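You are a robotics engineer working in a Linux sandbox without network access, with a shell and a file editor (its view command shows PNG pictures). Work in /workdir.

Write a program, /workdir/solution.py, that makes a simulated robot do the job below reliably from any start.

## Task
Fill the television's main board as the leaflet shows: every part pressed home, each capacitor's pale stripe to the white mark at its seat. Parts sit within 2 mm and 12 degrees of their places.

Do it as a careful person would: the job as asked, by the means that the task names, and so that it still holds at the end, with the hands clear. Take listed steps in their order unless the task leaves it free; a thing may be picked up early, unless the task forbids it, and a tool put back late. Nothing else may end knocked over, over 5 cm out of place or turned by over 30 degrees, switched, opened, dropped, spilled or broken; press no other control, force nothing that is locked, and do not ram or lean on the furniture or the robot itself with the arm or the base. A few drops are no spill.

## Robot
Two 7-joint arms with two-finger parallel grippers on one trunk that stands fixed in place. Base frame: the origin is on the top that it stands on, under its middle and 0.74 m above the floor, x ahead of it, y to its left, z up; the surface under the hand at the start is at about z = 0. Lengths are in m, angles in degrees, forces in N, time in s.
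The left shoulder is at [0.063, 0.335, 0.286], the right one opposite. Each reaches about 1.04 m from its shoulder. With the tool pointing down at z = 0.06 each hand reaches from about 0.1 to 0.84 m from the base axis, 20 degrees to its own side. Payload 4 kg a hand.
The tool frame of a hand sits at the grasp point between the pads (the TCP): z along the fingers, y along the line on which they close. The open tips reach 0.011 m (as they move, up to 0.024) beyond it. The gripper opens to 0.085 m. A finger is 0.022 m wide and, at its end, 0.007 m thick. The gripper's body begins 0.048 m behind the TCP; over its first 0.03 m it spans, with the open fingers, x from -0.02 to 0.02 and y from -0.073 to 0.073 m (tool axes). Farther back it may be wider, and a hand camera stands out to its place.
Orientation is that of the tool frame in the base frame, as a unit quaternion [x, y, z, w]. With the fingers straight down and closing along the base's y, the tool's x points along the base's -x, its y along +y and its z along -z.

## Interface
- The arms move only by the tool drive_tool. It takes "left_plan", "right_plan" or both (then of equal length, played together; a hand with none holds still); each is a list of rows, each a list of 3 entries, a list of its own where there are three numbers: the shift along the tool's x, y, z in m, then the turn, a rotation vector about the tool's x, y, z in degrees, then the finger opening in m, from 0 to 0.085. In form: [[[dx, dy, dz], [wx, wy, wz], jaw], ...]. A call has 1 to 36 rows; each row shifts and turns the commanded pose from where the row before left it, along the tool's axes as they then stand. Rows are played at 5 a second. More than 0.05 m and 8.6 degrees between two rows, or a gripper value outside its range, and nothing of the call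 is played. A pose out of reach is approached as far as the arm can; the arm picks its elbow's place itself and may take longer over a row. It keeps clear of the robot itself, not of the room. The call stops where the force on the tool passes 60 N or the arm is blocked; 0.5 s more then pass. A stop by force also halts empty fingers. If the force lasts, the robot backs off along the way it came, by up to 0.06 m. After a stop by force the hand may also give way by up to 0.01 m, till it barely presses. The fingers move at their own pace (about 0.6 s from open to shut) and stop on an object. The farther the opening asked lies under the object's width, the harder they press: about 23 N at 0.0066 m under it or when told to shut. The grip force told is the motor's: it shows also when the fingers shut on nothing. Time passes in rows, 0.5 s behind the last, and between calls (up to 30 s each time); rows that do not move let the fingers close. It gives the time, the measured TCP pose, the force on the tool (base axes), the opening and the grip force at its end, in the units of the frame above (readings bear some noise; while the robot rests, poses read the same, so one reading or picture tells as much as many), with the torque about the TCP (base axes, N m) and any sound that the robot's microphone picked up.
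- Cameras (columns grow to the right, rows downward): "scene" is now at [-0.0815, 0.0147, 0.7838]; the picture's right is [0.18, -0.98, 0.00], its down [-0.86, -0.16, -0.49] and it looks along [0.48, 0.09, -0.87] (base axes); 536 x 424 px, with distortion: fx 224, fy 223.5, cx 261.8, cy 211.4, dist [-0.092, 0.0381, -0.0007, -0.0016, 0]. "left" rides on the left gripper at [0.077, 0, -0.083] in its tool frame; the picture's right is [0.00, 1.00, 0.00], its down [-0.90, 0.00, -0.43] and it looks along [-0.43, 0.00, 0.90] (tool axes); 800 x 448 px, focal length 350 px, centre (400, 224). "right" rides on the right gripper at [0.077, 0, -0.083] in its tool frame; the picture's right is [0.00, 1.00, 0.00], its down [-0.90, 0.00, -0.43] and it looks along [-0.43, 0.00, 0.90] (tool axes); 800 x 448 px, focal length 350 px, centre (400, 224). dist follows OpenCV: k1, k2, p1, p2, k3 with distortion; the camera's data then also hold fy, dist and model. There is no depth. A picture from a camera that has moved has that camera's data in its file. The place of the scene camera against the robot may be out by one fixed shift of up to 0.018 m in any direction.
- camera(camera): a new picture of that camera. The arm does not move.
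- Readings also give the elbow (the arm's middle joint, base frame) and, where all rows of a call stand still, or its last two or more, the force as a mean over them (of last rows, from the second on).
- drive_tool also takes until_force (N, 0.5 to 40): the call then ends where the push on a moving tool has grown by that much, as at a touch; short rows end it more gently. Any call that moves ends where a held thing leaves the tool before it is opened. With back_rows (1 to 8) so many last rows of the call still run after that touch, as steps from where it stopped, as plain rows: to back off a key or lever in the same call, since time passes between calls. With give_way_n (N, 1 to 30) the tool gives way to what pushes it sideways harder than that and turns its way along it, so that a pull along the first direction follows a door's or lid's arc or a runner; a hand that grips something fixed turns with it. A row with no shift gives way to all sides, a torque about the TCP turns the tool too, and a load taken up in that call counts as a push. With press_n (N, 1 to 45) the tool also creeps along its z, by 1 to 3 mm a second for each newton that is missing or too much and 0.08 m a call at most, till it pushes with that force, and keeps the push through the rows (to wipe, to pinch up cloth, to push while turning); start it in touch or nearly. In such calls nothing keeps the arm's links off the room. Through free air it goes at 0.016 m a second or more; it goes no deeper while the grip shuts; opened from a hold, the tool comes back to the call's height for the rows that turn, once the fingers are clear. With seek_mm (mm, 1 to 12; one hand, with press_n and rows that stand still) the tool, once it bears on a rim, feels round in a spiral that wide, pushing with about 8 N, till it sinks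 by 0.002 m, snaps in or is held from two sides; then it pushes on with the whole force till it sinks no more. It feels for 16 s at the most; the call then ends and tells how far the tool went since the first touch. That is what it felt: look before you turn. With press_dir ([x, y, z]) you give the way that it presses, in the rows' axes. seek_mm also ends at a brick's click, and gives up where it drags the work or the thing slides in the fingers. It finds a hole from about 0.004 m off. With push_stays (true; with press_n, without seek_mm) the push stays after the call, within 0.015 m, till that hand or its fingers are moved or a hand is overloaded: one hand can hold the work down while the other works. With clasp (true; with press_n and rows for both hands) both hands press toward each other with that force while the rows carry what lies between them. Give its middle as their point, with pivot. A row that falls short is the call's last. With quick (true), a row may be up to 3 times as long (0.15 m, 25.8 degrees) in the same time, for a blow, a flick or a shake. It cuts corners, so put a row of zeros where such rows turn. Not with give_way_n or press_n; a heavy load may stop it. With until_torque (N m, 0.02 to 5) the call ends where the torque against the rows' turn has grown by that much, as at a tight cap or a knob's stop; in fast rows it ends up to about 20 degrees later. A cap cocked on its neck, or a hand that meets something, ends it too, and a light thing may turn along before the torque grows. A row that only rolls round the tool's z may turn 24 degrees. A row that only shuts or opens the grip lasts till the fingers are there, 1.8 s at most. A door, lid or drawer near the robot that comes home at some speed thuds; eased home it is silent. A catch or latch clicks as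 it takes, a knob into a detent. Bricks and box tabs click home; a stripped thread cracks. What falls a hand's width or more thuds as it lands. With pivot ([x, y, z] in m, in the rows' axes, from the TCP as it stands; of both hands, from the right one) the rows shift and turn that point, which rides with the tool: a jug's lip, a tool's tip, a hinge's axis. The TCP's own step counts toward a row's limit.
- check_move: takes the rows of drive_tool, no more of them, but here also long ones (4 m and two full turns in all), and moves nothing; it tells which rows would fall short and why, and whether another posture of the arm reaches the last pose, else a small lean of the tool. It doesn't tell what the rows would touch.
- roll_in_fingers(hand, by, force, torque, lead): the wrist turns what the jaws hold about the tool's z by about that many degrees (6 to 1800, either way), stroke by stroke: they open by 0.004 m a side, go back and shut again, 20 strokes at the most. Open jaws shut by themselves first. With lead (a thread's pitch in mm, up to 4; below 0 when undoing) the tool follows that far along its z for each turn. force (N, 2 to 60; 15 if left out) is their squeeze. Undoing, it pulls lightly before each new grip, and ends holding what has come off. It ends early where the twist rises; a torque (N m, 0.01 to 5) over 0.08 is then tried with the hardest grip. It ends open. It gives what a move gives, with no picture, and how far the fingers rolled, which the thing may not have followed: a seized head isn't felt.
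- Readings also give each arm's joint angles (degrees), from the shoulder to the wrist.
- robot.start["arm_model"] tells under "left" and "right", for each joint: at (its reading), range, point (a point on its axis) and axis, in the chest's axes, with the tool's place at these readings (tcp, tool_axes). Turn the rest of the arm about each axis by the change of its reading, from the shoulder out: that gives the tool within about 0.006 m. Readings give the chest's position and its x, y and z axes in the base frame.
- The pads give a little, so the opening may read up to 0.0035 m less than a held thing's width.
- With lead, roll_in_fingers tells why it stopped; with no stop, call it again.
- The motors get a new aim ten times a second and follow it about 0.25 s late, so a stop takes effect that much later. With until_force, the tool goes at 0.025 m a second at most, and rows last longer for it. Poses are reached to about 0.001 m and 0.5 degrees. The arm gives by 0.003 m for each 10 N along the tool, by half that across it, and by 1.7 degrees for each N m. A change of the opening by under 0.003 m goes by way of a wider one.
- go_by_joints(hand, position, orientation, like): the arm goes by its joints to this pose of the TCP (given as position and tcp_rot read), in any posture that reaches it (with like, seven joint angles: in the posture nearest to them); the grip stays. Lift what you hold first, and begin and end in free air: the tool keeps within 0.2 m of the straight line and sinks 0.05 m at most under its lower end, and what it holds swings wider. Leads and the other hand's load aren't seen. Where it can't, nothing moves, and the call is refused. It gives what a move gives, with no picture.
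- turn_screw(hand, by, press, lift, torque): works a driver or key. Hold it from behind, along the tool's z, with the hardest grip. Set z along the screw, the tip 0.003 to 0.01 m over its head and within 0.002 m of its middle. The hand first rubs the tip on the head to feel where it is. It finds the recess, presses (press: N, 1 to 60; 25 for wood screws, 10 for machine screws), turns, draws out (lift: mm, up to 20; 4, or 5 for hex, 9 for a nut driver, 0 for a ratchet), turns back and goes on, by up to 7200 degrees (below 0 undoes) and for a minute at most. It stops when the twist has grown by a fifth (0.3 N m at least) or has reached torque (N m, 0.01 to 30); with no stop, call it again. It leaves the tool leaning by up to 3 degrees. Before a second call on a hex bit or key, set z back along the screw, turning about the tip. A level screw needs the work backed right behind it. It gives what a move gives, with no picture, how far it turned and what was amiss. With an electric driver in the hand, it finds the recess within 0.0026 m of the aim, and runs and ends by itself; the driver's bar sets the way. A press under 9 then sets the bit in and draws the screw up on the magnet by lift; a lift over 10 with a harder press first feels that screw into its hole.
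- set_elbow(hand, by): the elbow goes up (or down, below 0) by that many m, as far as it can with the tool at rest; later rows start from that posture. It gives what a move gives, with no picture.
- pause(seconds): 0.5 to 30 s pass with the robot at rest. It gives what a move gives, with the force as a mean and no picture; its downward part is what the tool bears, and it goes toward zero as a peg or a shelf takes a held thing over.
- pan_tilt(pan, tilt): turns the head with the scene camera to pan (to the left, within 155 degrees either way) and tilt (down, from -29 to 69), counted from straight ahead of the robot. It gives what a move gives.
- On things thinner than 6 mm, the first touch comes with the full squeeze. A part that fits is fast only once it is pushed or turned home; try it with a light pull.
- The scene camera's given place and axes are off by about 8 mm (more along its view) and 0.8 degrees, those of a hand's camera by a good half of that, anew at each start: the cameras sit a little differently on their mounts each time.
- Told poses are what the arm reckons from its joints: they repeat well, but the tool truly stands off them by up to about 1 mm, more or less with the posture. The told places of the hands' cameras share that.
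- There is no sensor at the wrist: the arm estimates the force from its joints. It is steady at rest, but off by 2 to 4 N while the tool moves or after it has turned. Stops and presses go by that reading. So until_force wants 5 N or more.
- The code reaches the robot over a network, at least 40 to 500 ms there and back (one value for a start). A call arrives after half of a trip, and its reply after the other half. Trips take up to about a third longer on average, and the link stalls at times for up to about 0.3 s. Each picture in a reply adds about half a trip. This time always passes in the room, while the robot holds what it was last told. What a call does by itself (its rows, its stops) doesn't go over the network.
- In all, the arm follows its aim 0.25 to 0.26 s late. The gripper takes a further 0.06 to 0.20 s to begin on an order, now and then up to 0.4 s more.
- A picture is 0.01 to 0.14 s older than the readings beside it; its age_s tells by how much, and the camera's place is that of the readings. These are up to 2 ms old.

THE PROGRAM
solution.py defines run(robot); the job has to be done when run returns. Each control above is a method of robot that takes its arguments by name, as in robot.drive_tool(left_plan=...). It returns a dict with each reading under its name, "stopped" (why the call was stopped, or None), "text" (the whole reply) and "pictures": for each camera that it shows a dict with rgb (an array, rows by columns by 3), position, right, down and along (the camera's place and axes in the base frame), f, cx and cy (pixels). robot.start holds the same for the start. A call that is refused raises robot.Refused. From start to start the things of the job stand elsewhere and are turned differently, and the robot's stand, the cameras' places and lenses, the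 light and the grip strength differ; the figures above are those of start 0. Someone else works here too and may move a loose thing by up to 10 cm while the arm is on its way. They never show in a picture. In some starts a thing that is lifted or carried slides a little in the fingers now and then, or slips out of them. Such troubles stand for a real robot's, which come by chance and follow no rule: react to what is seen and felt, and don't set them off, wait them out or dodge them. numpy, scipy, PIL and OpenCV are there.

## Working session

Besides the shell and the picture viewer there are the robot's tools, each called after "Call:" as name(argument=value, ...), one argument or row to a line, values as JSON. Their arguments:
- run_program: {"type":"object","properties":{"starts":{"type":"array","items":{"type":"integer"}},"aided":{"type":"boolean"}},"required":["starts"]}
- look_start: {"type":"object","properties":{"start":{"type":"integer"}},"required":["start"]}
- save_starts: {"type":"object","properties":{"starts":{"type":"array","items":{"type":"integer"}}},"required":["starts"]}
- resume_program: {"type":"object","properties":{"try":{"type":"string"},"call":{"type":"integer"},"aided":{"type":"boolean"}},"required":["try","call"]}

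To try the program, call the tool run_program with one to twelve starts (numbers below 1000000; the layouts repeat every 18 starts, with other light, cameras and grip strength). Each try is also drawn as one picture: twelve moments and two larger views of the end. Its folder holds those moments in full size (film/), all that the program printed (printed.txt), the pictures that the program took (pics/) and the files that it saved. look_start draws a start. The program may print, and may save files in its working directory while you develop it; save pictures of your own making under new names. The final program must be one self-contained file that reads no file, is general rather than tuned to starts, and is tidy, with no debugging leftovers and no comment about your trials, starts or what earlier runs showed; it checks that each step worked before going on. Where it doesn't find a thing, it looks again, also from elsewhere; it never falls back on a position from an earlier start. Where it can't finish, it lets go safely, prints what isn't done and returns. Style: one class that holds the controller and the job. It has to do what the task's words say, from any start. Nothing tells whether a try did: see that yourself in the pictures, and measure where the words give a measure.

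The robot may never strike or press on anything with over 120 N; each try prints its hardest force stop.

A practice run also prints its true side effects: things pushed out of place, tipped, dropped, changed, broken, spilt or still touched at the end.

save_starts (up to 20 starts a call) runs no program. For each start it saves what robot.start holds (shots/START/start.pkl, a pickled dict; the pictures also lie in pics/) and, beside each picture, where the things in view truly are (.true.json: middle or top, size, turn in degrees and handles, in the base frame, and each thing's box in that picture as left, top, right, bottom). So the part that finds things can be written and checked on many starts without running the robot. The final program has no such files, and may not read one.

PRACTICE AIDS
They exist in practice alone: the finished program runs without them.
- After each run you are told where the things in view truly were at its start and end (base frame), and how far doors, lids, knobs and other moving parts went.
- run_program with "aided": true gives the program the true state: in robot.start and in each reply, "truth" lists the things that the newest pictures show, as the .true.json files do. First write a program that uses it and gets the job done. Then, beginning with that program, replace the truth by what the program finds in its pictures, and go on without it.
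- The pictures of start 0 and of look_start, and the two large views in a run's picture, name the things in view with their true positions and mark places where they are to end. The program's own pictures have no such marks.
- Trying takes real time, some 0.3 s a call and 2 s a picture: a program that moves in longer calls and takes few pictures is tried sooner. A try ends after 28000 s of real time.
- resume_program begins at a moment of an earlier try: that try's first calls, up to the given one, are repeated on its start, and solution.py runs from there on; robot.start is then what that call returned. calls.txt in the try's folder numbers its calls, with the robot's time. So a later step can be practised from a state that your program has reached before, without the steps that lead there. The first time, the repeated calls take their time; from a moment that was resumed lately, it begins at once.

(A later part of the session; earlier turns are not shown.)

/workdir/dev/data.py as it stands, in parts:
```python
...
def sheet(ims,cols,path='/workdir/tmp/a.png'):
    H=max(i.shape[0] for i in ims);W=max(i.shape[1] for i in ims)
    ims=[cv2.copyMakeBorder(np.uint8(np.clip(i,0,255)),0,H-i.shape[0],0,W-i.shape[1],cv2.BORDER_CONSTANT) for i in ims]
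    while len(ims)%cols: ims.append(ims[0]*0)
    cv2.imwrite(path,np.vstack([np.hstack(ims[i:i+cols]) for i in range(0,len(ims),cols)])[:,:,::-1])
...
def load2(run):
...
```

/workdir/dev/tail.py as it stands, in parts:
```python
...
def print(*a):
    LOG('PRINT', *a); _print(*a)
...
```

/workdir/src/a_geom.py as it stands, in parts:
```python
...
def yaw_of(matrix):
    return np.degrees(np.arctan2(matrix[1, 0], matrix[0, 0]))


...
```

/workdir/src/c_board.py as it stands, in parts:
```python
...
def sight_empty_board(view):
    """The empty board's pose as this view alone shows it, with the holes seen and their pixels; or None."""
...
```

Call:
run_program(
  starts=[10,12,16,0,1,3,4,6,7,11],
  aided=true,
)

```text
start 10: the program ran to its end; ended at 473 s after 332 calls; force stops 0; side effects: none; picture: runs/010_start10/film.png
truly, at the start (base frame, m): main board middle [0.303, 0.057, 0.015], turned -139.0 degrees; fuse carrier middle [0.094, -0.043, 0.018], turned -135.0 degrees; fuse carrier middle [0.049, -0.185, 0.018], turned -135.0 degrees; coil can middle [0.411, 0.26, 0.021], turned -139.0 degrees; coil can middle [0.505, 0.252, 0.021], turned -139.0 degrees; relay middle [0.047, -0.09, 0.021], turned -135.0 degrees; delay line middle [0.511, 0.346, 0.024], turned -139.0 degrees; short capacitor middle [0.142, -0.091, 0.025], turned -135.0 degrees; short capacitor middle [0.001, -0.136, 0.025], turned -135.0 degrees; yellow signal card middle [0.5, 0.157, 0.031], turned -139.0 degrees; blue signal card middle [0.555, 0.295, 0.031], turned -139.0 degrees; red signal card middle [0.55, 0.2, 0.031], turned -139.0 degrees; green signal card middle [0.455, 0.209, 0.031], turned -139.0 degrees; tall capacitor middle [0.095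, -0.138, 0.03], turned -135.0 degrees; tall capacitor middle [0.19, -0.139, 0.03], turned -135.0 degrees; tuner can middle [0.461, 0.303, 0.035], turned -139.0 degrees
truly, at the end (base frame, m): main board middle [0.303, 0.057, 0.015], turned -139.0 degrees; fuse carrier middle [0.203, 0.052, 0.025], turned -139.0 degrees; fuse carrier middle [0.177, 0.028, 0.025], turned -139.0 degrees; coil can middle [0.297, 0.063, 0.028], turned -139.0 degrees; coil can middle [0.324, 0.087, 0.028], turned -139.0 degrees; relay middle [0.297, 0.134, 0.028], turned -139.0 degrees; delay line middle [0.337, 0.169, 0.031], turned -139.0 degrees; short capacitor middle [0.265, 0.103, 0.032], turned -139.0 degrees; short capacitor middle [0.234, 0.076, 0.032], turned -139.0 degrees; yellow signal card middle [0.423, 0.09, 0.048], turned -139.0 degrees; blue signal card middle [0.397, 0.067, 0.048], turned -139.0 degrees; red signal card middle [0.372, 0.045, 0.048], turned -139.0 degrees; green signal card middle [0.454, 0.209, 0.031], turned -139.0 degrees; tall capacitor middle [0.258, 0.028, 0.037], turned -139.0 degrees; tall capacitor middle [0.222, -0.004, 0.037], turned -139.0 degrees; tuner can middle [0.459, 0.304, 0.035], turned -139.0 degrees
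coil can: the arm does not reach that far
coil can: it is not where it stood
coil can: it is not where it stood
delay line: the arm does not reach that far
delay line: it is not where it stood
delay line: it is not where it stood
yellow signal card: the arm does not reach that far
yellow signal card: it is not where it stood
yellow signal card: it is not where it stood
blue signal card: the arm does not reach that far
blue signal card: it is not where it stood
blue signal card: it is not where it stood
red signal card: the arm does not reach that far
red signal card: it is not where it stood
red signal card: it is not where it stood
green signal card: it is not where it stood
green signal card: it is not where it stood
green signal card: it is not where it stood
tall capacitor: the arm does not reach that far
tall capacitor: it is not where it stood
tall capacitor: it is not where it stood
tall capacitor: the arm does not reach that far
tall capacitor: it is not where it stood
tall capacitor: it is not where it stood
heat sink: it is out of the arm's reach
heat sink: it is out of the arm's reach
heat sink: it is out of the arm's reach
tuner can: it is not where it stood
tuner can: it is not where it stood
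tuner can: it is not where it stood
line transformer: the arm does not reach that far
line transformer: it is out of the arm's reach
line transformer: it is out of the arm's reach
t 472.5 calls 332 pics 91 real 495 cpu 37 ['green signal card in its stand', 'heat sink in its stand', 'tuner can in its stand', 'line transformer in its stand']

start 12: the program ran to its end; ended at 629 s after 325 calls; force stops 0; side effects: mb line is still touched; picture: runs/010_start12/film.png
truly, at the start (base frame, m): main board middle [0.392, 0.098, 0.015], turned -133.0 degrees; fuse carrier middle [0.17, 0.022, 0.018], turned -135.0 degrees; fuse carrier middle [0.123, -0.119, 0.018], turned -135.0 degrees; coil can middle [0.486, 0.323, 0.021], turned -138.0 degrees; coil can middle [0.58, 0.317, 0.021], turned -138.0 degrees; relay middle [0.123, -0.024, 0.021], turned -135.0 degrees; delay line middle [0.584, 0.411, 0.024], turned -138.0 degrees; short capacitor middle [0.217, -0.026, 0.025], turned -135.0 degrees; short capacitor middle [0.076, -0.071, 0.025], turned -135.0 degrees; yellow signal card middle [0.577, 0.222, 0.031], turned -138.0 degrees; blue signal card middle [0.63, 0.361, 0.031], turned -138.0 degrees; red signal card middle [0.626, 0.266, 0.031], turned -138.0 degrees; green signal card middle [0.531, 0.273, 0.031], turned -138.0 degrees; tall capacitor middle [0.17, -0.073, 0.03], turned -135.0 degrees; tall capacitor middle [0.265, -0.075, 0.03], turned -135.0 degrees; tuner can middle [0.535, 0.367, 0.035], turned -138.0 degrees
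truly, at the end (base frame, m): main board middle [0.392, 0.097, 0.015], turned -133.0 degrees; fuse carrier middle [0.294, 0.082, 0.025], turned -133.0 degrees; fuse carrier middle [0.271, 0.056, 0.025], turned -133.0 degrees; coil can middle [0.386, 0.104, 0.028], turned -133.0 degrees; coil can middle [0.41, 0.13, 0.028], turned -133.0 degrees; relay middle [0.378, 0.174, 0.028], turned -133.0 degrees; delay line middle [0.414, 0.213, 0.031], turned -133.0 degrees; short capacitor middle [0.35, 0.14, 0.032], turned -133.0 degrees; short capacitor middle [0.322, 0.109, 0.032], turned -133.0 degrees; yellow signal card middle [0.508, 0.143, 0.048], turned -133.0 degrees; blue signal card middle [0.485, 0.118, 0.048], turned -133.0 degrees; red signal card middle [0.462, 0.093, 0.048], turned -133.0 degrees; green signal card middle [0.53, 0.273, 0.031], turned -138.0 degrees; tall capacitor middle [0.352, 0.065, 0.037], turned -133.0 degrees; tall capacitor middle [0.319, 0.029, 0.037], turned -133.0 degrees; tuner can middle [0.534, 0.367, 0.035], turned -138.0 degrees
fuse carrier: the arm does not reach that far
fuse carrier: it is not where it stood
fuse carrier: it is not where it stood
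coil can: the arm does not reach that far
coil can: it is not where it stood
coil can: it is not where it stood
coil can: the arm does not reach that far
coil can: it is not where it stood
coil can: it is not where it stood
relay: the arm does not reach that far
relay: it is not where it stood
relay: it is not where it stood
yellow signal card: the arm does not reach that far
yellow signal card: it is not where it stood
yellow signal card: it is not where it stood
blue signal card: the arm does not reach that far
blue signal card: it is not where it stood
blue signal card: it is not where it stood
red signal card: the arm does not reach that far
red signal card: it is not where it stood
red signal card: it is not where it stood
green signal card: it is not where it stood
green signal card: it is not where it stood
green signal card: it is not where it stood
tall capacitor: the arm does not reach that far
tall capacitor: it is not where it stood
tall capacitor: it is not where it stood
heat sink: the arm does not reach that far
heat sink: the arm does not reach that far
heat sink: the arm does not reach that far
Traceback (most recent call last):
  File "solution.py", line 881, in run
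    try: job.run()
         ~~~~~~~^^
  File "solution.py", line 837, in run
    self.install(part)
    ~~~~~~~~~~~~^^^^^^
  File "solution.py", line 829, in install
    raise Setback("stuck")
<run_path>.Setback: stuck

t 629.0 calls 325 pics 92 real 657 cpu 37 ['green signal card in its stand', 'heat sink in the hand', 'tuner can in its stand', 'line transformer in its stand']

start 16: the program ran to its end; ended at 552 s after 338 calls; force stops 0; side effects: none; picture: runs/010_start16/film.png
truly, at the start (base frame, m): main board middle [0.291, 0.077, 0.015], turned -130.0 degrees; fuse carrier middle [0.094, -0.043, 0.018], turned -135.0 degrees; fuse carrier middle [0.049, -0.185, 0.018], turned -135.0 degrees; coil can middle [0.405, 0.269, 0.021], turned -136.0 degrees; coil can middle [0.499, 0.266, 0.021], turned -136.0 degrees; relay middle [0.047, -0.09, 0.021], turned -135.0 degrees; delay line middle [0.499, 0.361, 0.024], turned -136.0 degrees; short capacitor middle [0.142, -0.091, 0.025], turned -135.0 degrees; short capacitor middle [0.001, -0.136, 0.025], turned -135.0 degrees; yellow signal card middle [0.499, 0.171, 0.031], turned -136.0 degrees; blue signal card middle [0.547, 0.312, 0.031], turned -136.0 degrees; red signal card middle [0.547, 0.217, 0.031], turned -136.0 degrees; green signal card middle [0.452, 0.22, 0.031], turned -136.0 degrees; tall capacitor middle [0.095, -0.138, 0.03], turned -135.0 degrees; tall capacitor middle [0.19, -0.139, 0.03], turned -135.0 degrees; tuner can middle [0.452, 0.315, 0.035], turned -136.0 degrees
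truly, at the end (base frame, m): main board middle [0.291, 0.077, 0.015], turned -130.0 degrees; fuse carrier middle [0.194, 0.057, 0.025], turned -130.0 degrees; fuse carrier middle [0.171, 0.03, 0.025], turned -130.0 degrees; coil can middle [0.284, 0.083, 0.028], turned -130.0 degrees; coil can middle [0.308, 0.111, 0.028], turned -130.0 degrees; relay middle [0.274, 0.153, 0.028], turned -130.0 degrees; delay line middle [0.308, 0.194, 0.031], turned -130.0 degrees; short capacitor middle [0.247, 0.118, 0.032], turned -130.0 degrees; short capacitor middle [0.22, 0.086, 0.032], turned -130.0 degrees; yellow signal card middle [0.405, 0.128, 0.048], turned -130.0 degrees; blue signal card middle [0.383, 0.102, 0.048], turned -130.0 degrees; red signal card middle [0.361, 0.076, 0.048], turned -130.0 degrees; green signal card middle [0.339, 0.05, 0.048], turned -130.0 degrees; tall capacitor middle [0.252, 0.043, 0.037], turned -130.0 degrees; tall capacitor middle [0.221, 0.006, 0.037], turned -130.0 degrees; tuner can middle [0.45, 0.315, 0.035], turned -136.0 degrees
coil can: the arm does not reach that far
coil can: it is not where it stood
coil can: it is not where it stood
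yellow signal card: the arm does not reach that far
yellow signal card: it is not where it stood
yellow signal card: it is not where it stood
blue signal card: the arm does not reach that far
blue signal card: it is not where it stood
blue signal card: it is not where it stood
red signal card: the arm does not reach that far
red signal card: it is not where it stood
red signal card: it is not where it stood
green signal card: it is not where it stood
green signal card: the arm does not reach that far
green signal card: it is not where it stood
tall capacitor: the arm does not reach that far
tall capacitor: it is not where it stood
tall capacitor: it is not where it stood
heat sink: it is out of the arm's reach
heat sink: it is out of the arm's reach
heat sink: it is out of the arm's reach
tuner can: it is not where it stood
tuner can: it is not where it stood
tuner can: it is not where it stood
line transformer: the arm does not reach that far
line transformer: it is not where it stood
line transformer: it is not where it stood
t 551.0 calls 338 pics 93 real 559 cpu 34 ['heat sink in its stand', 'tuner can in its stand']

start 0: the program ran to its end; ended at 481 s after 324 calls; force stops 0; side effects: none; picture: runs/010_start0/film.png
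truly, at the start (base frame, m): main board middle [0.344, 0.172, 0.015], turned -140.0 degrees; fuse carrier middle [0.175, 0.012, 0.018], turned -130.0 degrees; fuse carrier middle [0.142, -0.133, 0.018], turned -130.0 degrees; coil can middle [0.484, 0.328, 0.021], turned -133.0 degrees; coil can middle [0.578, 0.33, 0.021], turned -133.0 degrees; relay middle [0.133, -0.038, 0.021], turned -130.0 degrees; delay line middle [0.574, 0.424, 0.024], turned -133.0 degrees; short capacitor middle [0.227, -0.032, 0.025], turned -130.0 degrees; short capacitor middle [0.09, -0.089, 0.025], turned -130.0 degrees; yellow signal card middle [0.582, 0.235, 0.031], turned -133.0 degrees; blue signal card middle [0.624, 0.378, 0.031], turned -133.0 degrees; red signal card middle [0.628, 0.283, 0.031], turned -133.0 degrees; green signal card middle [0.533, 0.282, 0.031], turned -133.0 degrees; tall capacitor middle [0.185, -0.082, 0.03], turned -130.0 degrees; tall capacitor middle [0.279, -0.076, 0.03], turned -130.0 degrees; tuner can middle [0.529, 0.376, 0.035], turned -133.0 degrees
truly, at the end (base frame, m): main board middle [0.344, 0.172, 0.015], turned -140.0 degrees; fuse carrier middle [0.245, 0.168, 0.025], turned -140.0 degrees; fuse carrier middle [0.218, 0.145, 0.025], turned -140.0 degrees; coil can middle [0.339, 0.179, 0.028], turned -140.0 degrees; coil can middle [0.366, 0.202, 0.028], turned -140.0 degrees; relay middle [0.34, 0.249, 0.028], turned -140.0 degrees; delay line middle [0.38, 0.284, 0.031], turned -140.0 degrees; short capacitor middle [0.308, 0.219, 0.032], turned -140.0 degrees; short capacitor middle [0.276, 0.192, 0.032], turned -140.0 degrees; yellow signal card middle [0.465, 0.203, 0.048], turned -140.0 degrees; blue signal card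 middle [0.439, 0.181, 0.048], turned -140.0 degrees; red signal card middle [0.413, 0.159, 0.048], turned -140.0 degrees; green signal card middle [0.387, 0.137, 0.048], turned -140.0 degrees; tall capacitor middle [0.299, 0.144, 0.037], turned -140.0 degrees; tall capacitor middle [0.263, 0.113, 0.037], turned -140.0 degrees; tuner can middle [0.412, 0.241, 0.042], turned -140.0 degrees
yellow signal card: the arm does not reach that far
yellow signal card: it is not where it stood
yellow signal card: it is not where it stood
blue signal card: the arm does not reach that far
blue signal card: it is not where it stood
blue signal card: it is not where it stood
red signal card: the arm does not reach that far
red signal card: it is not where it stood
red signal card: it is not where it stood
green signal card: it is not where it stood
green signal card: it is not where it stood
green signal card: the arm does not reach that far
tuner can: the arm does not reach that far
tuner can: it is not where it stood
tuner can: it is not where it stood
line transformer: the arm does not reach that far
line transformer: it is not where it stood
line transformer: it is not where it stood
t 480.8 calls 324 pics 92 real 540 cpu 30 []

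start 1: the program ran to its end; ended at 430 s after 248 calls; force stops 0; side effects: mb tall1 is still touched; picture: runs/010_start1/film.png
truly, at the start (base frame, m): main board middle [0.34, 0.157, 0.015], turned -132.0 degrees; fuse carrier middle [0.181, 0.008, 0.018], turned -133.0 degrees; fuse carrier middle [0.142, -0.135, 0.018], turned -133.0 degrees; coil can middle [0.474, 0.337, 0.021], turned -135.0 degrees; coil can middle [0.569, 0.336, 0.021], turned -135.0 degrees; relay middle [0.137, -0.04, 0.021], turned -133.0 degrees; delay line middle [0.568, 0.431, 0.024], turned -135.0 degrees; short capacitor middle [0.231, -0.038, 0.025], turned -133.0 degrees; short capacitor middle [0.092, -0.089, 0.025], turned -133.0 degrees; yellow signal card middle [0.571, 0.241, 0.031], turned -135.0 degrees; blue signal card middle [0.616, 0.383, 0.031], turned -135.0 degrees; red signal card middle [0.617, 0.288, 0.031], turned -135.0 degrees; green signal card middle [0.523, 0.289, 0.031], turned -135.0 degrees; tall capacitor middle [0.187, -0.086, 0.03], turned -133.0 degrees; tall capacitor middle [0.281, -0.084, 0.03], turned -133.0 degrees; tuner can middle [0.521, 0.384, 0.035], turned -135.0 degrees
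truly, at the end (base frame, m): main board middle [0.34, 0.157, 0.015], turned -132.0 degrees; fuse carrier middle [0.242, 0.141, 0.025], turned -132.0 degrees; fuse carrier middle [0.219, 0.115, 0.025], turned -132.0 degrees; coil can middle [0.334, 0.163, 0.028], turned -132.0 degrees; coil can middle [0.358, 0.19, 0.028], turned -132.0 degrees; relay middle [0.326, 0.234, 0.028], turned -132.0 degrees; delay line middle [0.362, 0.273, 0.031], turned -132.0 degrees; short capacitor middle [0.298, 0.2, 0.038], turned -132.0 degrees; short capacitor middle [0.27, 0.168, 0.032], turned -132.0 degrees; yellow signal card middle [0.456, 0.204, 0.048], turned -132.0 degrees; blue signal card middle [0.433, 0.179, 0.048], turned -132.0 degrees; red signal card middle [0.616, 0.288, 0.031], turned -135.0 degrees; green signal card middle [0.522, 0.289, 0.031], turned -135.0 degrees; tall capacitor middle [0.3, 0.125, 0.045], turned -133.0 degrees; tall capacitor middle [0.281, -0.083, 0.03], turned -133.0 degrees; tuner can middle [0.52, 0.384, 0.035], turned -135.0 degrees
short capacitor: it slipped out of the fingers
yellow signal card: the arm does not reach that far
yellow signal card: it is not where it stood
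yellow signal card: it is not where it stood
blue signal card: the arm does not reach that far
blue signal card: it is not where it stood
blue signal card: it is not where it stood
red signal card: it is not where it stood
red signal card: it is not where it stood
red signal card: it is not where it stood
green signal card: it is not where it stood
green signal card: it is not where it stood
green signal card: it is not where it stood
tall capacitor: the arm does not reach that far
tall capacitor: the arm does not reach that far
tall capacitor: the arm does not reach that far
Traceback (most recent call last):
  File "solution.py", line 881, in run
    try: job.run()
         ~~~~~~~^^
  File "solution.py", line 837, in run
    self.install(part)
    ~~~~~~~~~~~~^^^^^^
  File "solution.py", line 829, in install
    raise Setback("stuck")
<run_path>.Setback: stuck

t 430.0 calls 248 pics 72 real 478 cpu 25 ['short capacitor lost', 'red signal card in its stand', 'green signal card in its stand', 'tall capacitor in the hand', 'tall capacitor in its stand', 'heat sink in its stand', 'tuner can in its stand', 'line transformer in its stand']

start 3: the program ran to its end; ended at 557 s after 333 calls; force stops 0; side effects: none; picture: runs/010_start3/film.png
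truly, at the start (base frame, m): main board middle [0.309, 0.122, 0.015], turned -143.0 degrees; fuse carrier middle [0.129, -0.008, 0.018], turned -135.0 degrees; fuse carrier middle [0.084, -0.149, 0.018], turned -135.0 degrees; coil can middle [0.451, 0.286, 0.021], turned -135.0 degrees; coil can middle [0.546, 0.285, 0.021], turned -135.0 degrees; relay middle [0.083, -0.054, 0.021], turned -135.0 degrees; delay line middle [0.544, 0.38, 0.024], turned -135.0 degrees; short capacitor middle [0.177, -0.056, 0.025], turned -135.0 degrees; short capacitor middle [0.036, -0.101, 0.025], turned -135.0 degrees; yellow signal card middle [0.548, 0.19, 0.031], turned -135.0 degrees; blue signal card middle [0.592, 0.332, 0.031], turned -135.0 degrees; red signal card middle [0.594, 0.237, 0.031], turned -135.0 degrees; green signal card middle [0.5, 0.238, 0.031], turned -135.0 degrees; tall capacitor middle [0.131, -0.103, 0.03], turned -135.0 degrees; tall capacitor middle [0.226, -0.104, 0.03], turned -135.0 degrees; tuner can middle [0.498, 0.333, 0.035], turned -135.0 degrees
truly, at the end (base frame, m): main board middle [0.309, 0.122, 0.015], turned -143.0 degrees; fuse carrier middle [0.21, 0.125, 0.025], turned -143.0 degrees; fuse carrier middle [0.181, 0.105, 0.025], turned -143.0 degrees; coil can middle [0.303, 0.129, 0.028], turned -143.0 degrees; coil can middle [0.333, 0.151, 0.028], turned -143.0 degrees; relay middle [0.31, 0.2, 0.028], turned -143.0 degrees; delay line middle [0.353, 0.232, 0.031], turned -143.0 degrees; short capacitor middle [0.275, 0.172, 0.032], turned -143.0 degrees; short capacitor middle [0.242, 0.147, 0.032], turned -143.0 degrees; yellow signal card middle [0.431, 0.145, 0.048], turned -143.0 degrees; blue signal card middle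 [0.404, 0.125, 0.048], turned -143.0 degrees; red signal card middle [0.377, 0.105, 0.048], turned -143.0 degrees; green signal card middle [0.349, 0.085, 0.048], turned -143.0 degrees; tall capacitor middle [0.262, 0.098, 0.037], turned -143.0 degrees; tall capacitor middle [0.224, 0.069, 0.037], turned -143.0 degrees; tuner can middle [0.381, 0.187, 0.042], turned -143.0 degrees
yellow signal card: the arm does not reach that far
yellow signal card: it is not where it stood
yellow signal card: it is not where it stood
blue signal card: the arm does not reach that far
blue signal card: it is not where it stood
blue signal card: it is not where it stood
red signal card: the arm does not reach that far
red signal card: it is not where it stood
red signal card: it is not where it stood
green signal card: the arm does not reach that far
green signal card: it is not where it stood
green signal card: it is not where it stood
heat sink: the arm does not reach that far
heat sink: it is not where it stood
heat sink: it is not where it stood
tuner can: the arm does not reach that far
tuner can: it is not where it stood
tuner can: it is not where it stood
line transformer: the arm does not reach that far
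line transformer: it is not where it stood
line transformer: it is not where it stood
t 556.6 calls 333 pics 95 real 575 cpu 31 []

start 4: the program ran to its end; ended at 701 s after 390 calls; force stops 0; side effects: mb line is still touched; picture: runs/010_start4/film.png
truly, at the start (base frame, m): main board middle [0.409, 0.111, 0.015], turned -138.0 degrees; fuse carrier middle [0.157, 0.014, 0.018], turned -127.0 degrees; fuse carrier middle [0.131, -0.133, 0.018], turned -127.0 degrees; coil can middle [0.474, 0.337, 0.021], turned -135.0 degrees; coil can middle [0.569, 0.336, 0.021], turned -135.0 degrees; relay middle [0.117, -0.039, 0.021], turned -127.0 degrees; delay line middle [0.568, 0.431, 0.024], turned -135.0 degrees; short capacitor middle [0.211, -0.028, 0.025], turned -127.0 degrees; short capacitor middle [0.077, -0.091, 0.025], turned -127.0 degrees; yellow signal card middle [0.571, 0.241, 0.031], turned -135.0 degrees; blue signal card middle [0.616, 0.383, 0.031], turned -135.0 degrees; red signal card middle [0.617, 0.288, 0.031], turned -135.0 degrees; green signal card middle [0.523, 0.289, 0.031], turned -135.0 degrees; tall capacitor middle [0.171, -0.08, 0.03], turned -127.0 degrees; tall capacitor middle [0.265, -0.069, 0.03], turned -127.0 degrees; tuner can middle [0.521, 0.384, 0.035], turned -135.0 degrees
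truly, at the end (base frame, m): main board middle [0.409, 0.111, 0.015], turned -138.0 degrees; fuse carrier middle [0.309, 0.105, 0.025], turned -138.0 degrees; fuse carrier middle [0.283, 0.081, 0.025], turned -138.0 degrees; coil can middle [0.403, 0.118, 0.028], turned -138.0 degrees; coil can middle [0.43, 0.142, 0.028], turned -138.0 degrees; relay middle [0.402, 0.188, 0.028], turned -138.0 degrees; delay line middle [0.442, 0.224, 0.031], turned -138.0 degrees; short capacitor middle [0.371, 0.157, 0.032], turned -138.0 degrees; short capacitor middle [0.34, 0.129, 0.032], turned -138.0 degrees; yellow signal card middle [0.528, 0.145, 0.048], turned -138.0 degrees; blue signal card middle [0.503, 0.122, 0.048], turned -138.0 degrees; red signal card middle [0.478, 0.1, 0.048], turned -138.0 degrees; green signal card middle [0.521, 0.289, 0.031], turned -135.0 degrees; tall capacitor middle [0.188, -0.1, 0.026], turned 37.0 degrees; tall capacitor middle [0.329, 0.05, 0.037], turned -138.0 degrees; tuner can middle [0.52, 0.384, 0.035], turned -135.0 degrees
coil can: the arm does not reach that far
coil can: it is not where it stood
coil can: it is not where it stood
coil can: the arm does not reach that far
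coil can: it is not where it stood
coil can: it is not where it stood
relay: the arm does not reach that far
relay: it is not where it stood
relay: it is not where it stood
delay line: the arm does not reach that far
delay line: it is not where it stood
delay line: it is not where it stood
short capacitor: the arm does not reach that far
short capacitor: it is not where it stood
short capacitor: it is not where it stood
yellow signal card: the arm does not reach that far
yellow signal card: it is not where it stood
yellow signal card: it is not where it stood
blue signal card: the arm does not reach that far
blue signal card: it is not where it stood
blue signal card: it is not where it stood
red signal card: it is not where it stood
red signal card: the arm does not reach that far
red signal card: it is not where it stood
green signal card: it is not where it stood
green signal card: it is not where it stood
green signal card: it is not where it stood
tall capacitor: it slipped out of the fingers
heat sink: it does not go into its seat
heat sink: it does not go into its seat
heat sink: the arm does not reach that far
Traceback (most recent call last):
  File "solution.py", line 881, in run
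    try: job.run()
         ~~~~~~~^^
  File "solution.py", line 837, in run
    self.install(part)
    ~~~~~~~~~~~~^^^^^^
  File "solution.py", line 829, in install
    raise Setback("stuck")
<run_path>.Setback: stuck

t 700.5 calls 390 pics 115 real 694 cpu 42 ['green signal card in its stand', 'tall capacitor lost', 'heat sink in the hand', 'tuner can in its stand', 'line transformer in its stand']

start 6: the program ran to its end; ended at 76 s after 51 calls; force stops 0; side effects: none; picture: runs/010_start6/film.png
truly, at the start (base frame, m): main board middle [0.317, 0.119, 0.015], turned -139.0 degrees; fuse carrier middle [0.131, -0.008, 0.018], turned -136.0 degrees; fuse carrier middle [0.085, -0.149, 0.018], turned -136.0 degrees; coil can middle [0.439, 0.302, 0.021], turned -135.0 degrees; coil can middle [0.534, 0.301, 0.021], turned -135.0 degrees; relay middle [0.084, -0.054, 0.021], turned -136.0 degrees; delay line middle [0.532, 0.395, 0.024], turned -135.0 degrees; short capacitor middle [0.179, -0.057, 0.025], turned -136.0 degrees; short capacitor middle [0.037, -0.101, 0.025], turned -136.0 degrees; yellow signal card middle [0.535, 0.206, 0.031], turned -135.0 degrees; blue signal card middle [0.581, 0.347, 0.031], turned -135.0 degrees; red signal card middle [0.582, 0.252, 0.031], turned -135.0 degrees; green signal card middle [0.487, 0.254, 0.031], turned -135.0 degrees; tall capacitor middle [0.132, -0.103, 0.03], turned -136.0 degrees; tall capacitor middle [0.227, -0.105, 0.03], turned -136.0 degrees; tuner can middle [0.486, 0.349, 0.035], turned -135.0 degrees
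truly, at the end (base frame, m): main board middle [0.317, 0.119, 0.015], turned -139.0 degrees; fuse carrier middle [0.131, -0.008, 0.018], turned -136.0 degrees; fuse carrier middle [0.085, -0.149, 0.018], turned -136.0 degrees; coil can middle [0.439, 0.302, 0.021], turned -135.0 degrees; coil can middle [0.534, 0.301, 0.021], turned -135.0 degrees; relay middle [0.084, -0.054, 0.021], turned -136.0 degrees; delay line middle [0.532, 0.395, 0.024], turned -135.0 degrees; short capacitor middle [0.179, -0.057, 0.025], turned -136.0 degrees; short capacitor middle [0.037, -0.101, 0.025], turned -136.0 degrees; yellow signal card middle [0.535, 0.206, 0.031], turned -135.0 degrees; blue signal card middle [0.581, 0.347, 0.031], turned -135.0 degrees; red signal card middle [0.582, 0.252, 0.031], turned -135.0 degrees; green signal card middle [0.487, 0.254, 0.031], turned -135.0 degrees; tall capacitor middle [0.132, -0.103, 0.03], turned -136.0 degrees; tall capacitor middle [0.227, -0.105, 0.03], turned -136.0 degrees; tuner can middle [0.486, 0.349, 0.035], turned -135.0 degrees
Traceback (most recent call last):
  File "solution.py", line 881, in run
    try: job.run()
         ~~~~~~~^^
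  File "solution.py", line 834, in run
    self.study_board()
    ~~~~~~~~~~~~~~~~^^
  File "solution.py", line 681, in study_board
    raise Setback("the views of the main board do not agree")
<run_path>.Setback: the views of the main board do not agree

t 76.0 calls 51 pics 24 real 83 cpu 8 ['fuse carrier in its stand', 'fuse carrier in its stand', 'coil can in its stand', 'coil can in its stand', 'relay in its stand', 'delay line in its stand', 'short capacitor in its stand', 'short capacitor in its stand', 'yellow signal card in its stand', 'blue signal card in its stand', 'red signal card in its stand', 'green signal card in its stand', 'tall capacitor in its stand', 'tall capacitor in its stand', 'heat sink in its stand', 'tuner can in its stand', 'line transformer in its stand']

start 7: the program ran to its end; ended at 508 s after 323 calls; force stops 0; side effects: none; picture: runs/010_start7/film.png
truly, at the start (base frame, m): main board middle [0.364, 0.133, 0.015], turned -126.0 degrees; fuse carrier middle [0.165, 0.028, 0.018], turned -135.0 degrees; fuse carrier middle [0.119, -0.114, 0.018], turned -135.0 degrees; coil can middle [0.474, 0.337, 0.021], turned -135.0 degrees; coil can middle [0.569, 0.336, 0.021], turned -135.0 degrees; relay middle [0.118, -0.019, 0.021], turned -135.0 degrees; delay line middle [0.568, 0.431, 0.024], turned -135.0 degrees; short capacitor middle [0.213, -0.021, 0.025], turned -135.0 degrees; short capacitor middle [0.071, -0.066, 0.025], turned -135.0 degrees; yellow signal card middle [0.571, 0.241, 0.031], turned -135.0 degrees; blue signal card middle [0.616, 0.383, 0.031], turned -135.0 degrees; red signal card middle [0.617, 0.288, 0.031], turned -135.0 degrees; green signal card middle [0.523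, 0.289, 0.031], turned -135.0 degrees; tall capacitor middle [0.166, -0.067, 0.03], turned -135.0 degrees; tall capacitor middle [0.261, -0.069, 0.03], turned -135.0 degrees; tuner can middle [0.521, 0.384, 0.035], turned -135.0 degrees
truly, at the end (base frame, m): main board middle [0.365, 0.133, 0.015], turned -126.0 degrees; fuse carrier middle [0.269, 0.107, 0.025], turned -126.0 degrees; fuse carrier middle [0.248, 0.078, 0.025], turned -126.0 degrees; coil can middle [0.357, 0.138, 0.028], turned -126.0 degrees; coil can middle [0.379, 0.167, 0.028], turned -126.0 degrees; relay middle [0.342, 0.207, 0.028], turned -126.0 degrees; delay line middle [0.374, 0.25, 0.031], turned -126.0 degrees; short capacitor middle [0.318, 0.171, 0.032], turned -126.0 degrees; short capacitor middle [0.293, 0.137, 0.032], turned -126.0 degrees; yellow signal card middle [0.475, 0.191, 0.048], turned -126.0 degrees; blue signal card middle [0.454, 0.164, 0.048], turned -126.0 degrees; red signal card middle [0.434, 0.136, 0.048], turned -126.0 degrees; green signal card middle [0.414, 0.109, 0.048], turned -126.0 degrees; tall capacitor middle [0.327, 0.096, 0.037], turned -126.0 degrees; tall capacitor middle [0.299, 0.057, 0.037], turned -126.0 degrees; tuner can middle [0.414, 0.216, 0.042], turned -126.0 degrees
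coil can: the arm does not reach that far
coil can: it is not where it stood
coil can: it is not where it stood
yellow signal card: the arm does not reach that far
yellow signal card: it is not where it stood
yellow signal card: it is not where it stood
blue signal card: the arm does not reach that far
blue signal card: it is not where it stood
blue signal card: it is not where it stood
red signal card: the arm does not reach that far
red signal card: it is not where it stood
red signal card: it is not where it stood
green signal card: the arm does not reach that far
green signal card: it is not where it stood
green signal card: it is not where it stood
line transformer: the arm does not reach that far
line transformer: it is not where it stood
line transformer: it is not where it stood
t 508.2 calls 323 pics 92 real 566 cpu 32 []

start 11: the program ran to its end; ended at 571 s after 315 calls; force stops 0; side effects: none; picture: runs/010_start11/film.png
truly, at the start (base frame, m): main board middle [0.309, 0.118, 0.015], turned -126.0 degrees; fuse carrier middle [0.129, -0.008, 0.018], turned -135.0 degrees; fuse carrier middle [0.084, -0.149, 0.018], turned -135.0 degrees; coil can middle [0.449, 0.288, 0.021], turned -135.0 degrees; coil can middle [0.544, 0.287, 0.021], turned -135.0 degrees; relay middle [0.083, -0.054, 0.021], turned -135.0 degrees; delay line middle [0.542, 0.381, 0.024], turned -135.0 degrees; short capacitor middle [0.177, -0.056, 0.025], turned -135.0 degrees; short capacitor middle [0.036, -0.101, 0.025], turned -135.0 degrees; yellow signal card middle [0.545, 0.192, 0.031], turned -135.0 degrees; blue signal card middle [0.591, 0.333, 0.031], turned -135.0 degrees; red signal card middle [0.592, 0.239, 0.031], turned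 -135.0 degrees; green signal card middle [0.497, 0.24, 0.031], turned -135.0 degrees; tall capacitor middle [0.131, -0.103, 0.03], turned -135.0 degrees; tall capacitor middle [0.226, -0.104, 0.03], turned -135.0 degrees; tuner can middle [0.496, 0.335, 0.035], turned -135.0 degrees
truly, at the end (base frame, m): main board middle [0.309, 0.118, 0.015], turned -126.0 degrees; fuse carrier middle [0.213, 0.091, 0.025], turned -126.0 degrees; fuse carrier middle [0.192, 0.063, 0.025], turned -126.0 degrees; coil can middle [0.301, 0.123, 0.028], turned -126.0 degrees; coil can middle [0.323, 0.152, 0.028], turned -126.0 degrees; relay middle [0.286, 0.193, 0.028], turned -126.0 degrees; delay line middle [0.318, 0.235, 0.031], turned -126.0 degrees; short capacitor middle [0.262, 0.156, 0.032], turned -126.0 degrees; short capacitor middle [0.237, 0.122, 0.032], turned -126.0 degrees; yellow signal card middle [0.419, 0.177, 0.048], turned -126.0 degrees; blue signal card middle [0.399, 0.149, 0.048], turned -126.0 degrees; red signal card middle [0.379, 0.122, 0.048], turned -126.0 degrees; green signal card middle [0.359, 0.094, 0.048], turned -126.0 degrees; tall capacitor middle [0.272, 0.081, 0.037], turned -126.0 degrees; tall capacitor middle [0.243, 0.042, 0.037], turned -126.0 degrees; tuner can middle [0.358, 0.201, 0.042], turned -126.0 degrees
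yellow signal card: the arm does not reach that far
yellow signal card: it is not where it stood
yellow signal card: it is not where it stood
blue signal card: the arm does not reach that far
blue signal card: it is not where it stood
blue signal card: it is not where it stood
red signal card: the arm does not reach that far
red signal card: it is not where it stood
red signal card: it is not where it stood
heat sink: the arm does not reach that far
heat sink: it is not where it stood
heat sink: it is not where it stood
line transformer: the arm does not reach that far
line transformer: it is not where it stood
line transformer: it is not where it stood
t 570.6 calls 315 pics 89 real 591 cpu 29 []
```

```bash
cd /workdir; grep -n -B9 -m1 "does not reach" runs/010_start0/log.txt | cut -c1-260; echo; grep -n -B5 -m1 "does not reach" runs/010_start10/log.txt | cut -c1-260; echo; grep -n -B14 -m1 "slipped" runs/010_start1/log.txt | cut -c1-260; echo;  grep -n -B6 -m1 "slipped" runs/010_start4/log.txt | cut -c1-330; echo; sed -n 1,16p runs/010_start6/log.txt | cut -c1-200
```

```text
212-board [341.76 173.36] -139.74 14335 0.85
213-#142 216.10 drive {'left_plan': 12, 'until_force': 8} [463.4 203.5  97.4] F [1.1, 0.1, 1.1] w 12.00 22.10 q [ 30  31  19 108 -15  42  46]
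214-#143 218.10 drive {'left_plan': 7, 'until_force': 6} [464.4 203.1  86.9] F [-0.7, -1.1, -2.7] w 12.00 22.60 q [ 30  33  18 109 -15  40  47] stopped in row 7 (left hand): the force on the tool changed by as much as was asked; the commanded pose now li
215-#144 219.60 drive {'left_plan': 5, 'press_n': 15} [464.1 203.2  82.2] F [-5.2, 0.5, 13.6] w 12.00 22.50 q [ 29  33  18 109 -15  39  47] heard: snap
216-press 15 {} [-0.34  0.86 -0.95]
217-#145 221.20 drive {'left_plan': 5, 'press_n': 25} [464.1 203.2  82.1] F [-6.5, 1.7, 24.2] w 12.00 22.10 q [ 29  33  18 109 -15  39  47]
218-press 25 {} [-0.44  0.82 -1.05]
219-#146 222.80 drive {'left_plan': 1} [464.  203.2  82.1] F [-1.0, -0.3, -0.6] w 20.00 0.00 q [ 29  33  18 109 -15  39  47]
220-#147 224.00 drive {'left_plan': 3} [463.7 203.1 102.2] F [-0.1, 0.1, -2.0] w 20.00 0.10 q [ 30  31  18 108 -14  42  46]
221:PRINT yellow signal card: the arm does not reach that far

101-press 15 {} [-0.14  0.39  0.18]
102-#70 122.30 drive {'left_plan': 5, 'press_n': 25} [297.1  63.1  48.7] F [-2.8, 1.6, 25.1] w 14.00 33.70 q [ 55  32   9 122 -11  26  12]
103-press 25 {} [-0.11  0.33  0.08]
104-#71 123.70 drive {'left_plan': 1} [297.   63.1  48.8] F [0.9, -0.2, 0.7] w 22.00 0.00 q [ 55  32   9 122 -11  26  12]
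105-#72 125.10 drive {'left_plan': 4} [296.5  63.5 103.3] F [1.3, 0.8, -1.0] w 22.00 0.10 q [ 57  24  12 120  -8  36   9]
106:PRINT coil can: the arm does not reach that far

154-see delay line [ 0.  -0.  -0.4] [ 0.  0. -0.] 0.73
155-#105 184.70 drive {'left_plan': 10} [231.5 -38.7 113.7] F [-2.3, -0.3, -1.1] w 38.00 0.10 q [ 97  34  46 111 -32  49 -80]
156-#106 picture 29
157-see short capacitor [-0.51 -1.99  0.  ] [0.   0.   1.33] 0.60
158-#107 188.90 drive {'left_plan': 15, 'until_force': 8} [231.8 -35.8  45.2] F [2.1, -0.2, 0.7] w 38.00 0.00 q [ 91  40  39 115 -41  38 -74]
159-#108 190.30 drive {'left_plan': 1} [231.7 -35.8  45.3] F [1.8, 0.0, 0.6] w 22.00 20.80 q [ 91  40  39 115 -41  38 -74]
160-#109 picture 30
161-  true load [-0.08  0.59 -0.49] yaw -2.03 tilt 0
162-#110 193.30 drive {'left_plan': 9} [298.1 200.1 127.6] F [0.3, 0.0, -0.9] w 22.00 21.50 q [ 72  17  54 134 -22  37 -48]
163-#111 picture 31
164-  true load [-0.51  0.97 -0.87] yaw -1.90 tilt 0
165-load [-0.    0.   -0.29] [ 0.  0. -0.] 0.64
166-board [338.67 158.05] -131.95 12693 0.80
167-#112 196.30 drive {'left_plan': 14, 'until_force': 8} [298.1 200.  102.4] F [1.4, -0.3, -1.5] w 0.00 16.60 q [ 66  21  49 136 -29  33 -42] stopped in row 8 (left hand): the held thing left the tool; the commanded pose is now the measured one
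168:PRINT short capacitor: it slipped out of the fingers

396-see tall capacitor [ 0.16 -1.25 -0.  ] [0.   0.   1.87] 0.62
397-#268 488.10 drive {'left_plan': 13, 'until_force': 8} [171.3 -78.7  54.4] F [-0.6, 0.3, 1.3] w 40.90 0.10 q [  94   38   29  110  -29   38 -101]
398-#269 489.60 drive {'left_plan': 1} [171.3 -78.8  54.6] F [-0.6, 0.3, 0.7] w 24.90 41.70 q [  94   38   29  110  -29   38 -101]
399-#270 picture 80
400-  true load [ 0.03 -0.6   0.03] yaw -1.62 tilt 0
401-#271 492.70 drive {'left_plan': 9} [350.   71.4 137.6] F [-0.2, 0.0, 0.3] w 0.00 27.10 q [ 66  25  34 112 -20  47 -63] stopped in row 9 (left hand): the held thing left the tool; the commanded pose is now the measured one
402:PRINT tall capacitor: it slipped out of the fingers

#1 3.10 drive {'right_plan': 9} [420.5 465.2 306.2] F [0.1, 0.0, -0.7] w 85.30 0.10 q [  26   16   61   95  -14   77 -142]
#2 4.30 drive {'left_plan': 3} [420.2 464.9 400.6] F [-0.6, 0.8, -1.7] w 85.30 0.00 q [  26   13   62   80  -12   93 -145]
#3 7.10 go_by {'hand': 'left', 'position': [0.42, 0.25, 0.4], 'like': [30, 20, 0, 70, 0, 90, -30], 'orientation': [0.0, 1.0, 0.0, 6.123233995736766e-17]} [419.4 249.4 400.2] F [-1.2, 2.1, 0.3] w 85.30
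#4 10.30 drive {'left_plan': 11} [309.2 143.  152.1] F [1.2, -0.6, -1.6] w 85.30 0.00 q [ 95  34  85 125 -41  58 -92]
#5 picture 0
#6 14.20 drive {'left_plan': 15} [437.3 100.7 258.4] F [1.6, 1.3, -1.5] w 85.30 0.10 q [ 66  25  52  91 -21  73 -10]
#7 picture 1
#8 17.00 drive {'left_plan': 8} [297.1  94.5 130.5] F [-0.1, 0.8, -0.9] w 85.30 0.00 q [114  41  72 123 -21  43 -72]
#9 picture 2
#10 19.50 drive {'left_plan': 8} [436.7 100.6 258.8] F [0.4, -0.5, -0.5] w 85.30 0.00 q [ 65  25  51  91 -20  72 -10]
#11 picture 3
#12 21.60 drive {'left_plan': 5} [349.6 114.  122.2] F [1.4, -0.6, -0.5] w 85.30 0.10 q [ 64  31  44 112 -29  55   0]
#13 picture 4
#14 23.50 drive {'left_plan': 5} [435.6 100.  259.2] F [0.6, -0.8, -2.3] w 85.30 0.00 q [ 66  25  52  91 -20  72 -10]
#15 picture 5
#16 26.80 drive {'left_plan': 11} [320.3 119.2 135.4] F [0.9, 1.2, -2.6] w 85.30 0.10 q [ 54  15  26 129 -26  32  66]
```

```bash
cd /workdir && grep -h "go_by" runs/010_*/log.txt | sed 's/.*F \[/F [/' | cut -c1-200; cat runs/010_*/log.txt | grep -E "^#" | grep -v picture | sed -E 's/.* q \[[^]]*\]//; s/^#[0-9]+ //; s/[0-9]+(\.[0-9]+)?/N/g' | sort | uniq -c | sort -rn | cut -c1-330 | head -24; for s in 1 12; do grep -n -B7 "tall capacitor: the arm does not\|heat sink: the arm does not" runs/010_start$s/log.txt | tail -9 | cut -c1-240; done
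```

```text
F [0.7, 3.2, -1.6] w 85.30 0.10 q [  70   34  107   83  -34  105 -150]
F [0.1, -0.2, -2.4] w 85.10 0.00 q [  70   35  107   82  -34  105 -150]
F [-1.8, -0.2, -0.3] w 85.30 0.00 q [  70   35  107   82  -34  106 -149]
F [0.0, 0.1, 0.9] w 85.10 0.10 q [  70   35  107   82  -34  105 -150]
F [0.4, 1.3, -0.2] w 85.10 0.10 q [  70   35  108   82  -34  106 -149]
F [0.1, 0.7, 0.0] w 85.10 0.10 q [  70   35  108   82  -35  106 -149]
F [0.6, -0.3, 1.3] w 85.20 0.10 q [  70   34  107   82  -34  105 -150]
F [2.1, -0.9, -0.1] w 85.10 0.20 q [  70   34  107   83  -34  105 -150]
F [-1.2, 2.1, 0.3] w 85.30 0.10 q [  70   35  107   83  -34  105 -150]
F [-0.8, 1.9, -0.2] w 85.10 0.00 q [  70   34  107   83  -34  105 -150]
   1538 
    136  stopped in row N (left hand): the force on the tool changed by as much as was asked; the commanded pose now li
    127  heard: snap
     12 check left hand would fall short: row N, N (row N: the arm would meet the other arm; short by N m and N degrees; no clear posture reaches the last pose from here; it does with the tool turned by [-N, -N, N] degrees about the base axes)
     12 check left hand would fall short: row N, N (row N: the arm would meet the other arm; short by N m and N degrees; no clear posture reaches the last pose from here; it does with the tool turned by [-N, -N, -N] degrees about the base axes)
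      6 check left hand would fall short: row N, N (row N: the arm would meet the other arm; short by N m and N degrees; no clear posture reaches the last pose from here; it does with the tool turned by [-N, N, N] degrees about the base axes)
      4 check left hand would fall short: row N, N, N (row N: the arm would meet the other arm; short by N m and N degrees; another posture of the arm reaches the last pose)
      3 check left hand would fall short: row N, N, N, N (row N: the arm would meet the other arm; short by N m and N degrees; no clear posture reaches the last pose from here; it does with the tool turned by [-N, N, -N] degrees about the base axes)
      3 check left hand would fall short: row N, N, N (row N: the arm would meet the other arm; short by N m and N degrees; no clear posture reaches the last pose from here; it does with the tool turned by [-N, N, -N] degrees about the base axes)
      3 check left hand would fall short: row N, N (row N: the arm would meet the other arm; short by N m and N degrees; another posture of the arm reaches the last pose)
      3 check left hand would fall short: row N (row N: the arm would meet the other arm; short by N m and N degrees; another posture of the arm reaches the last pose)
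      3  heard: snap stopped in row N (left hand): the force on the tool changed by as much as was asked; the commanded pose now li
      2 check left hand would fall short: row N, N (row N: the arm would meet the other arm; short by N m and N degrees; no clear posture reaches the last pose from here; it does with the tool turned by [-N, N, -N] degrees about the base axes)
      2  stopped in row N (left hand): the held thing left the tool; the commanded pose is now the measured one
      1  left hand out of reach, approached as far as the arm can: row N (row N: the arm would meet the other arm; shor
--
368-#245 425.00 drive {'left_plan': 5, 'press_n': 15} [299.6 124.7  44.1] F [-3.3, -0.6, 15.0] w 24.90 20.70 q [ 54  30  18 131 -26  21 -61]
369-press 15 {} [0.43 0.09 4.27]
370-#246 426.80 drive {'left_plan': 5, 'press_n': 26} [299.6 124.7  44. ] F [-4.7, 0.6, 26.1] w 24.90 20.50 q [ 54  30  18 131 -26  21 -61]
371-press 26 {} [0.43 0.09 4.17]
372-#247 428.60 drive {'left_plan': 5, 'press_n': 34} [299.6 124.7  44. ] F [-5.8, 1.5, 34.3] w 24.90 20.70 q [ 54  30  18 131 -27  21 -61]
373-press 34 {} [0.43 0.09 4.17]
374-#248 430.00 drive {'left_plan': 3} [300.1 125.6  47. ] F [1.0, -0.6, -1.5] w 24.90 20.80 q [ 54  30  19 131 -26  22 -61]
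375:PRINT tall capacitor: the arm does not reach that far
--
481-#322 623.60 drive {'left_plan': 5, 'press_n': 15} [410.5  35.1  74.8] F [-1.8, 1.9, 13.0] w 33.80 35.40 q [ 44  36   6 102  -6  40   7]
482-press 15 {} [-0.21  0.72  5.17]
483-#323 625.50 drive {'left_plan': 5, 'press_n': 26} [410.6  35.   74.7] F [-4.1, 5.1, 23.4] w 33.80 36.30 q [ 44  36   6 103  -6  40   7]
484-press 26 {} [-0.14  0.99  5.07]
485-#324 627.40 drive {'left_plan': 5, 'press_n': 34} [410.8  34.6  74.3] F [-6.2, 4.9, 32.0] w 33.80 35.50 q [ 44  36   6 102  -6  40   8]
486-press 34 {} [-0.08  1.37  4.67]
487-#325 629.00 drive {'left_plan': 3} [410.5  34.8  74.3] F [-1.5, 0.4, 5.4] w 33.80 35.80 q [ 44  36   6 103  -5  40   7]
488:PRINT heat sink: the arm does not reach that far
```

```bash
cd /workdir && cat > tmp/t43.py <<'E'
exec(open('/workdir/dev/data.py').read())
V=load2('010_start6')
for v in V[:8]:
    s=sight_empty_board(v); print(s and (len(s.holes), s.board[:3,3], yaw_of(s.board)))
sheet([V[i].rgb8 for i in (0,1,2,4)],2)
E
python3 tmp/t43.py
```

```text
None
(30, array([321.65, 115.64,  28.97]), np.float64(-138.82527588724807))
None
(30, array([321.86, 115.46,  28.72]), np.float64(-138.75423542365445))
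None
(30, array([321.65, 115.92,  28.99]), np.float64(-138.82550904918028))
None
(30, array([321.69, 115.81,  28.97]), np.float64(-138.8753364547549))
```

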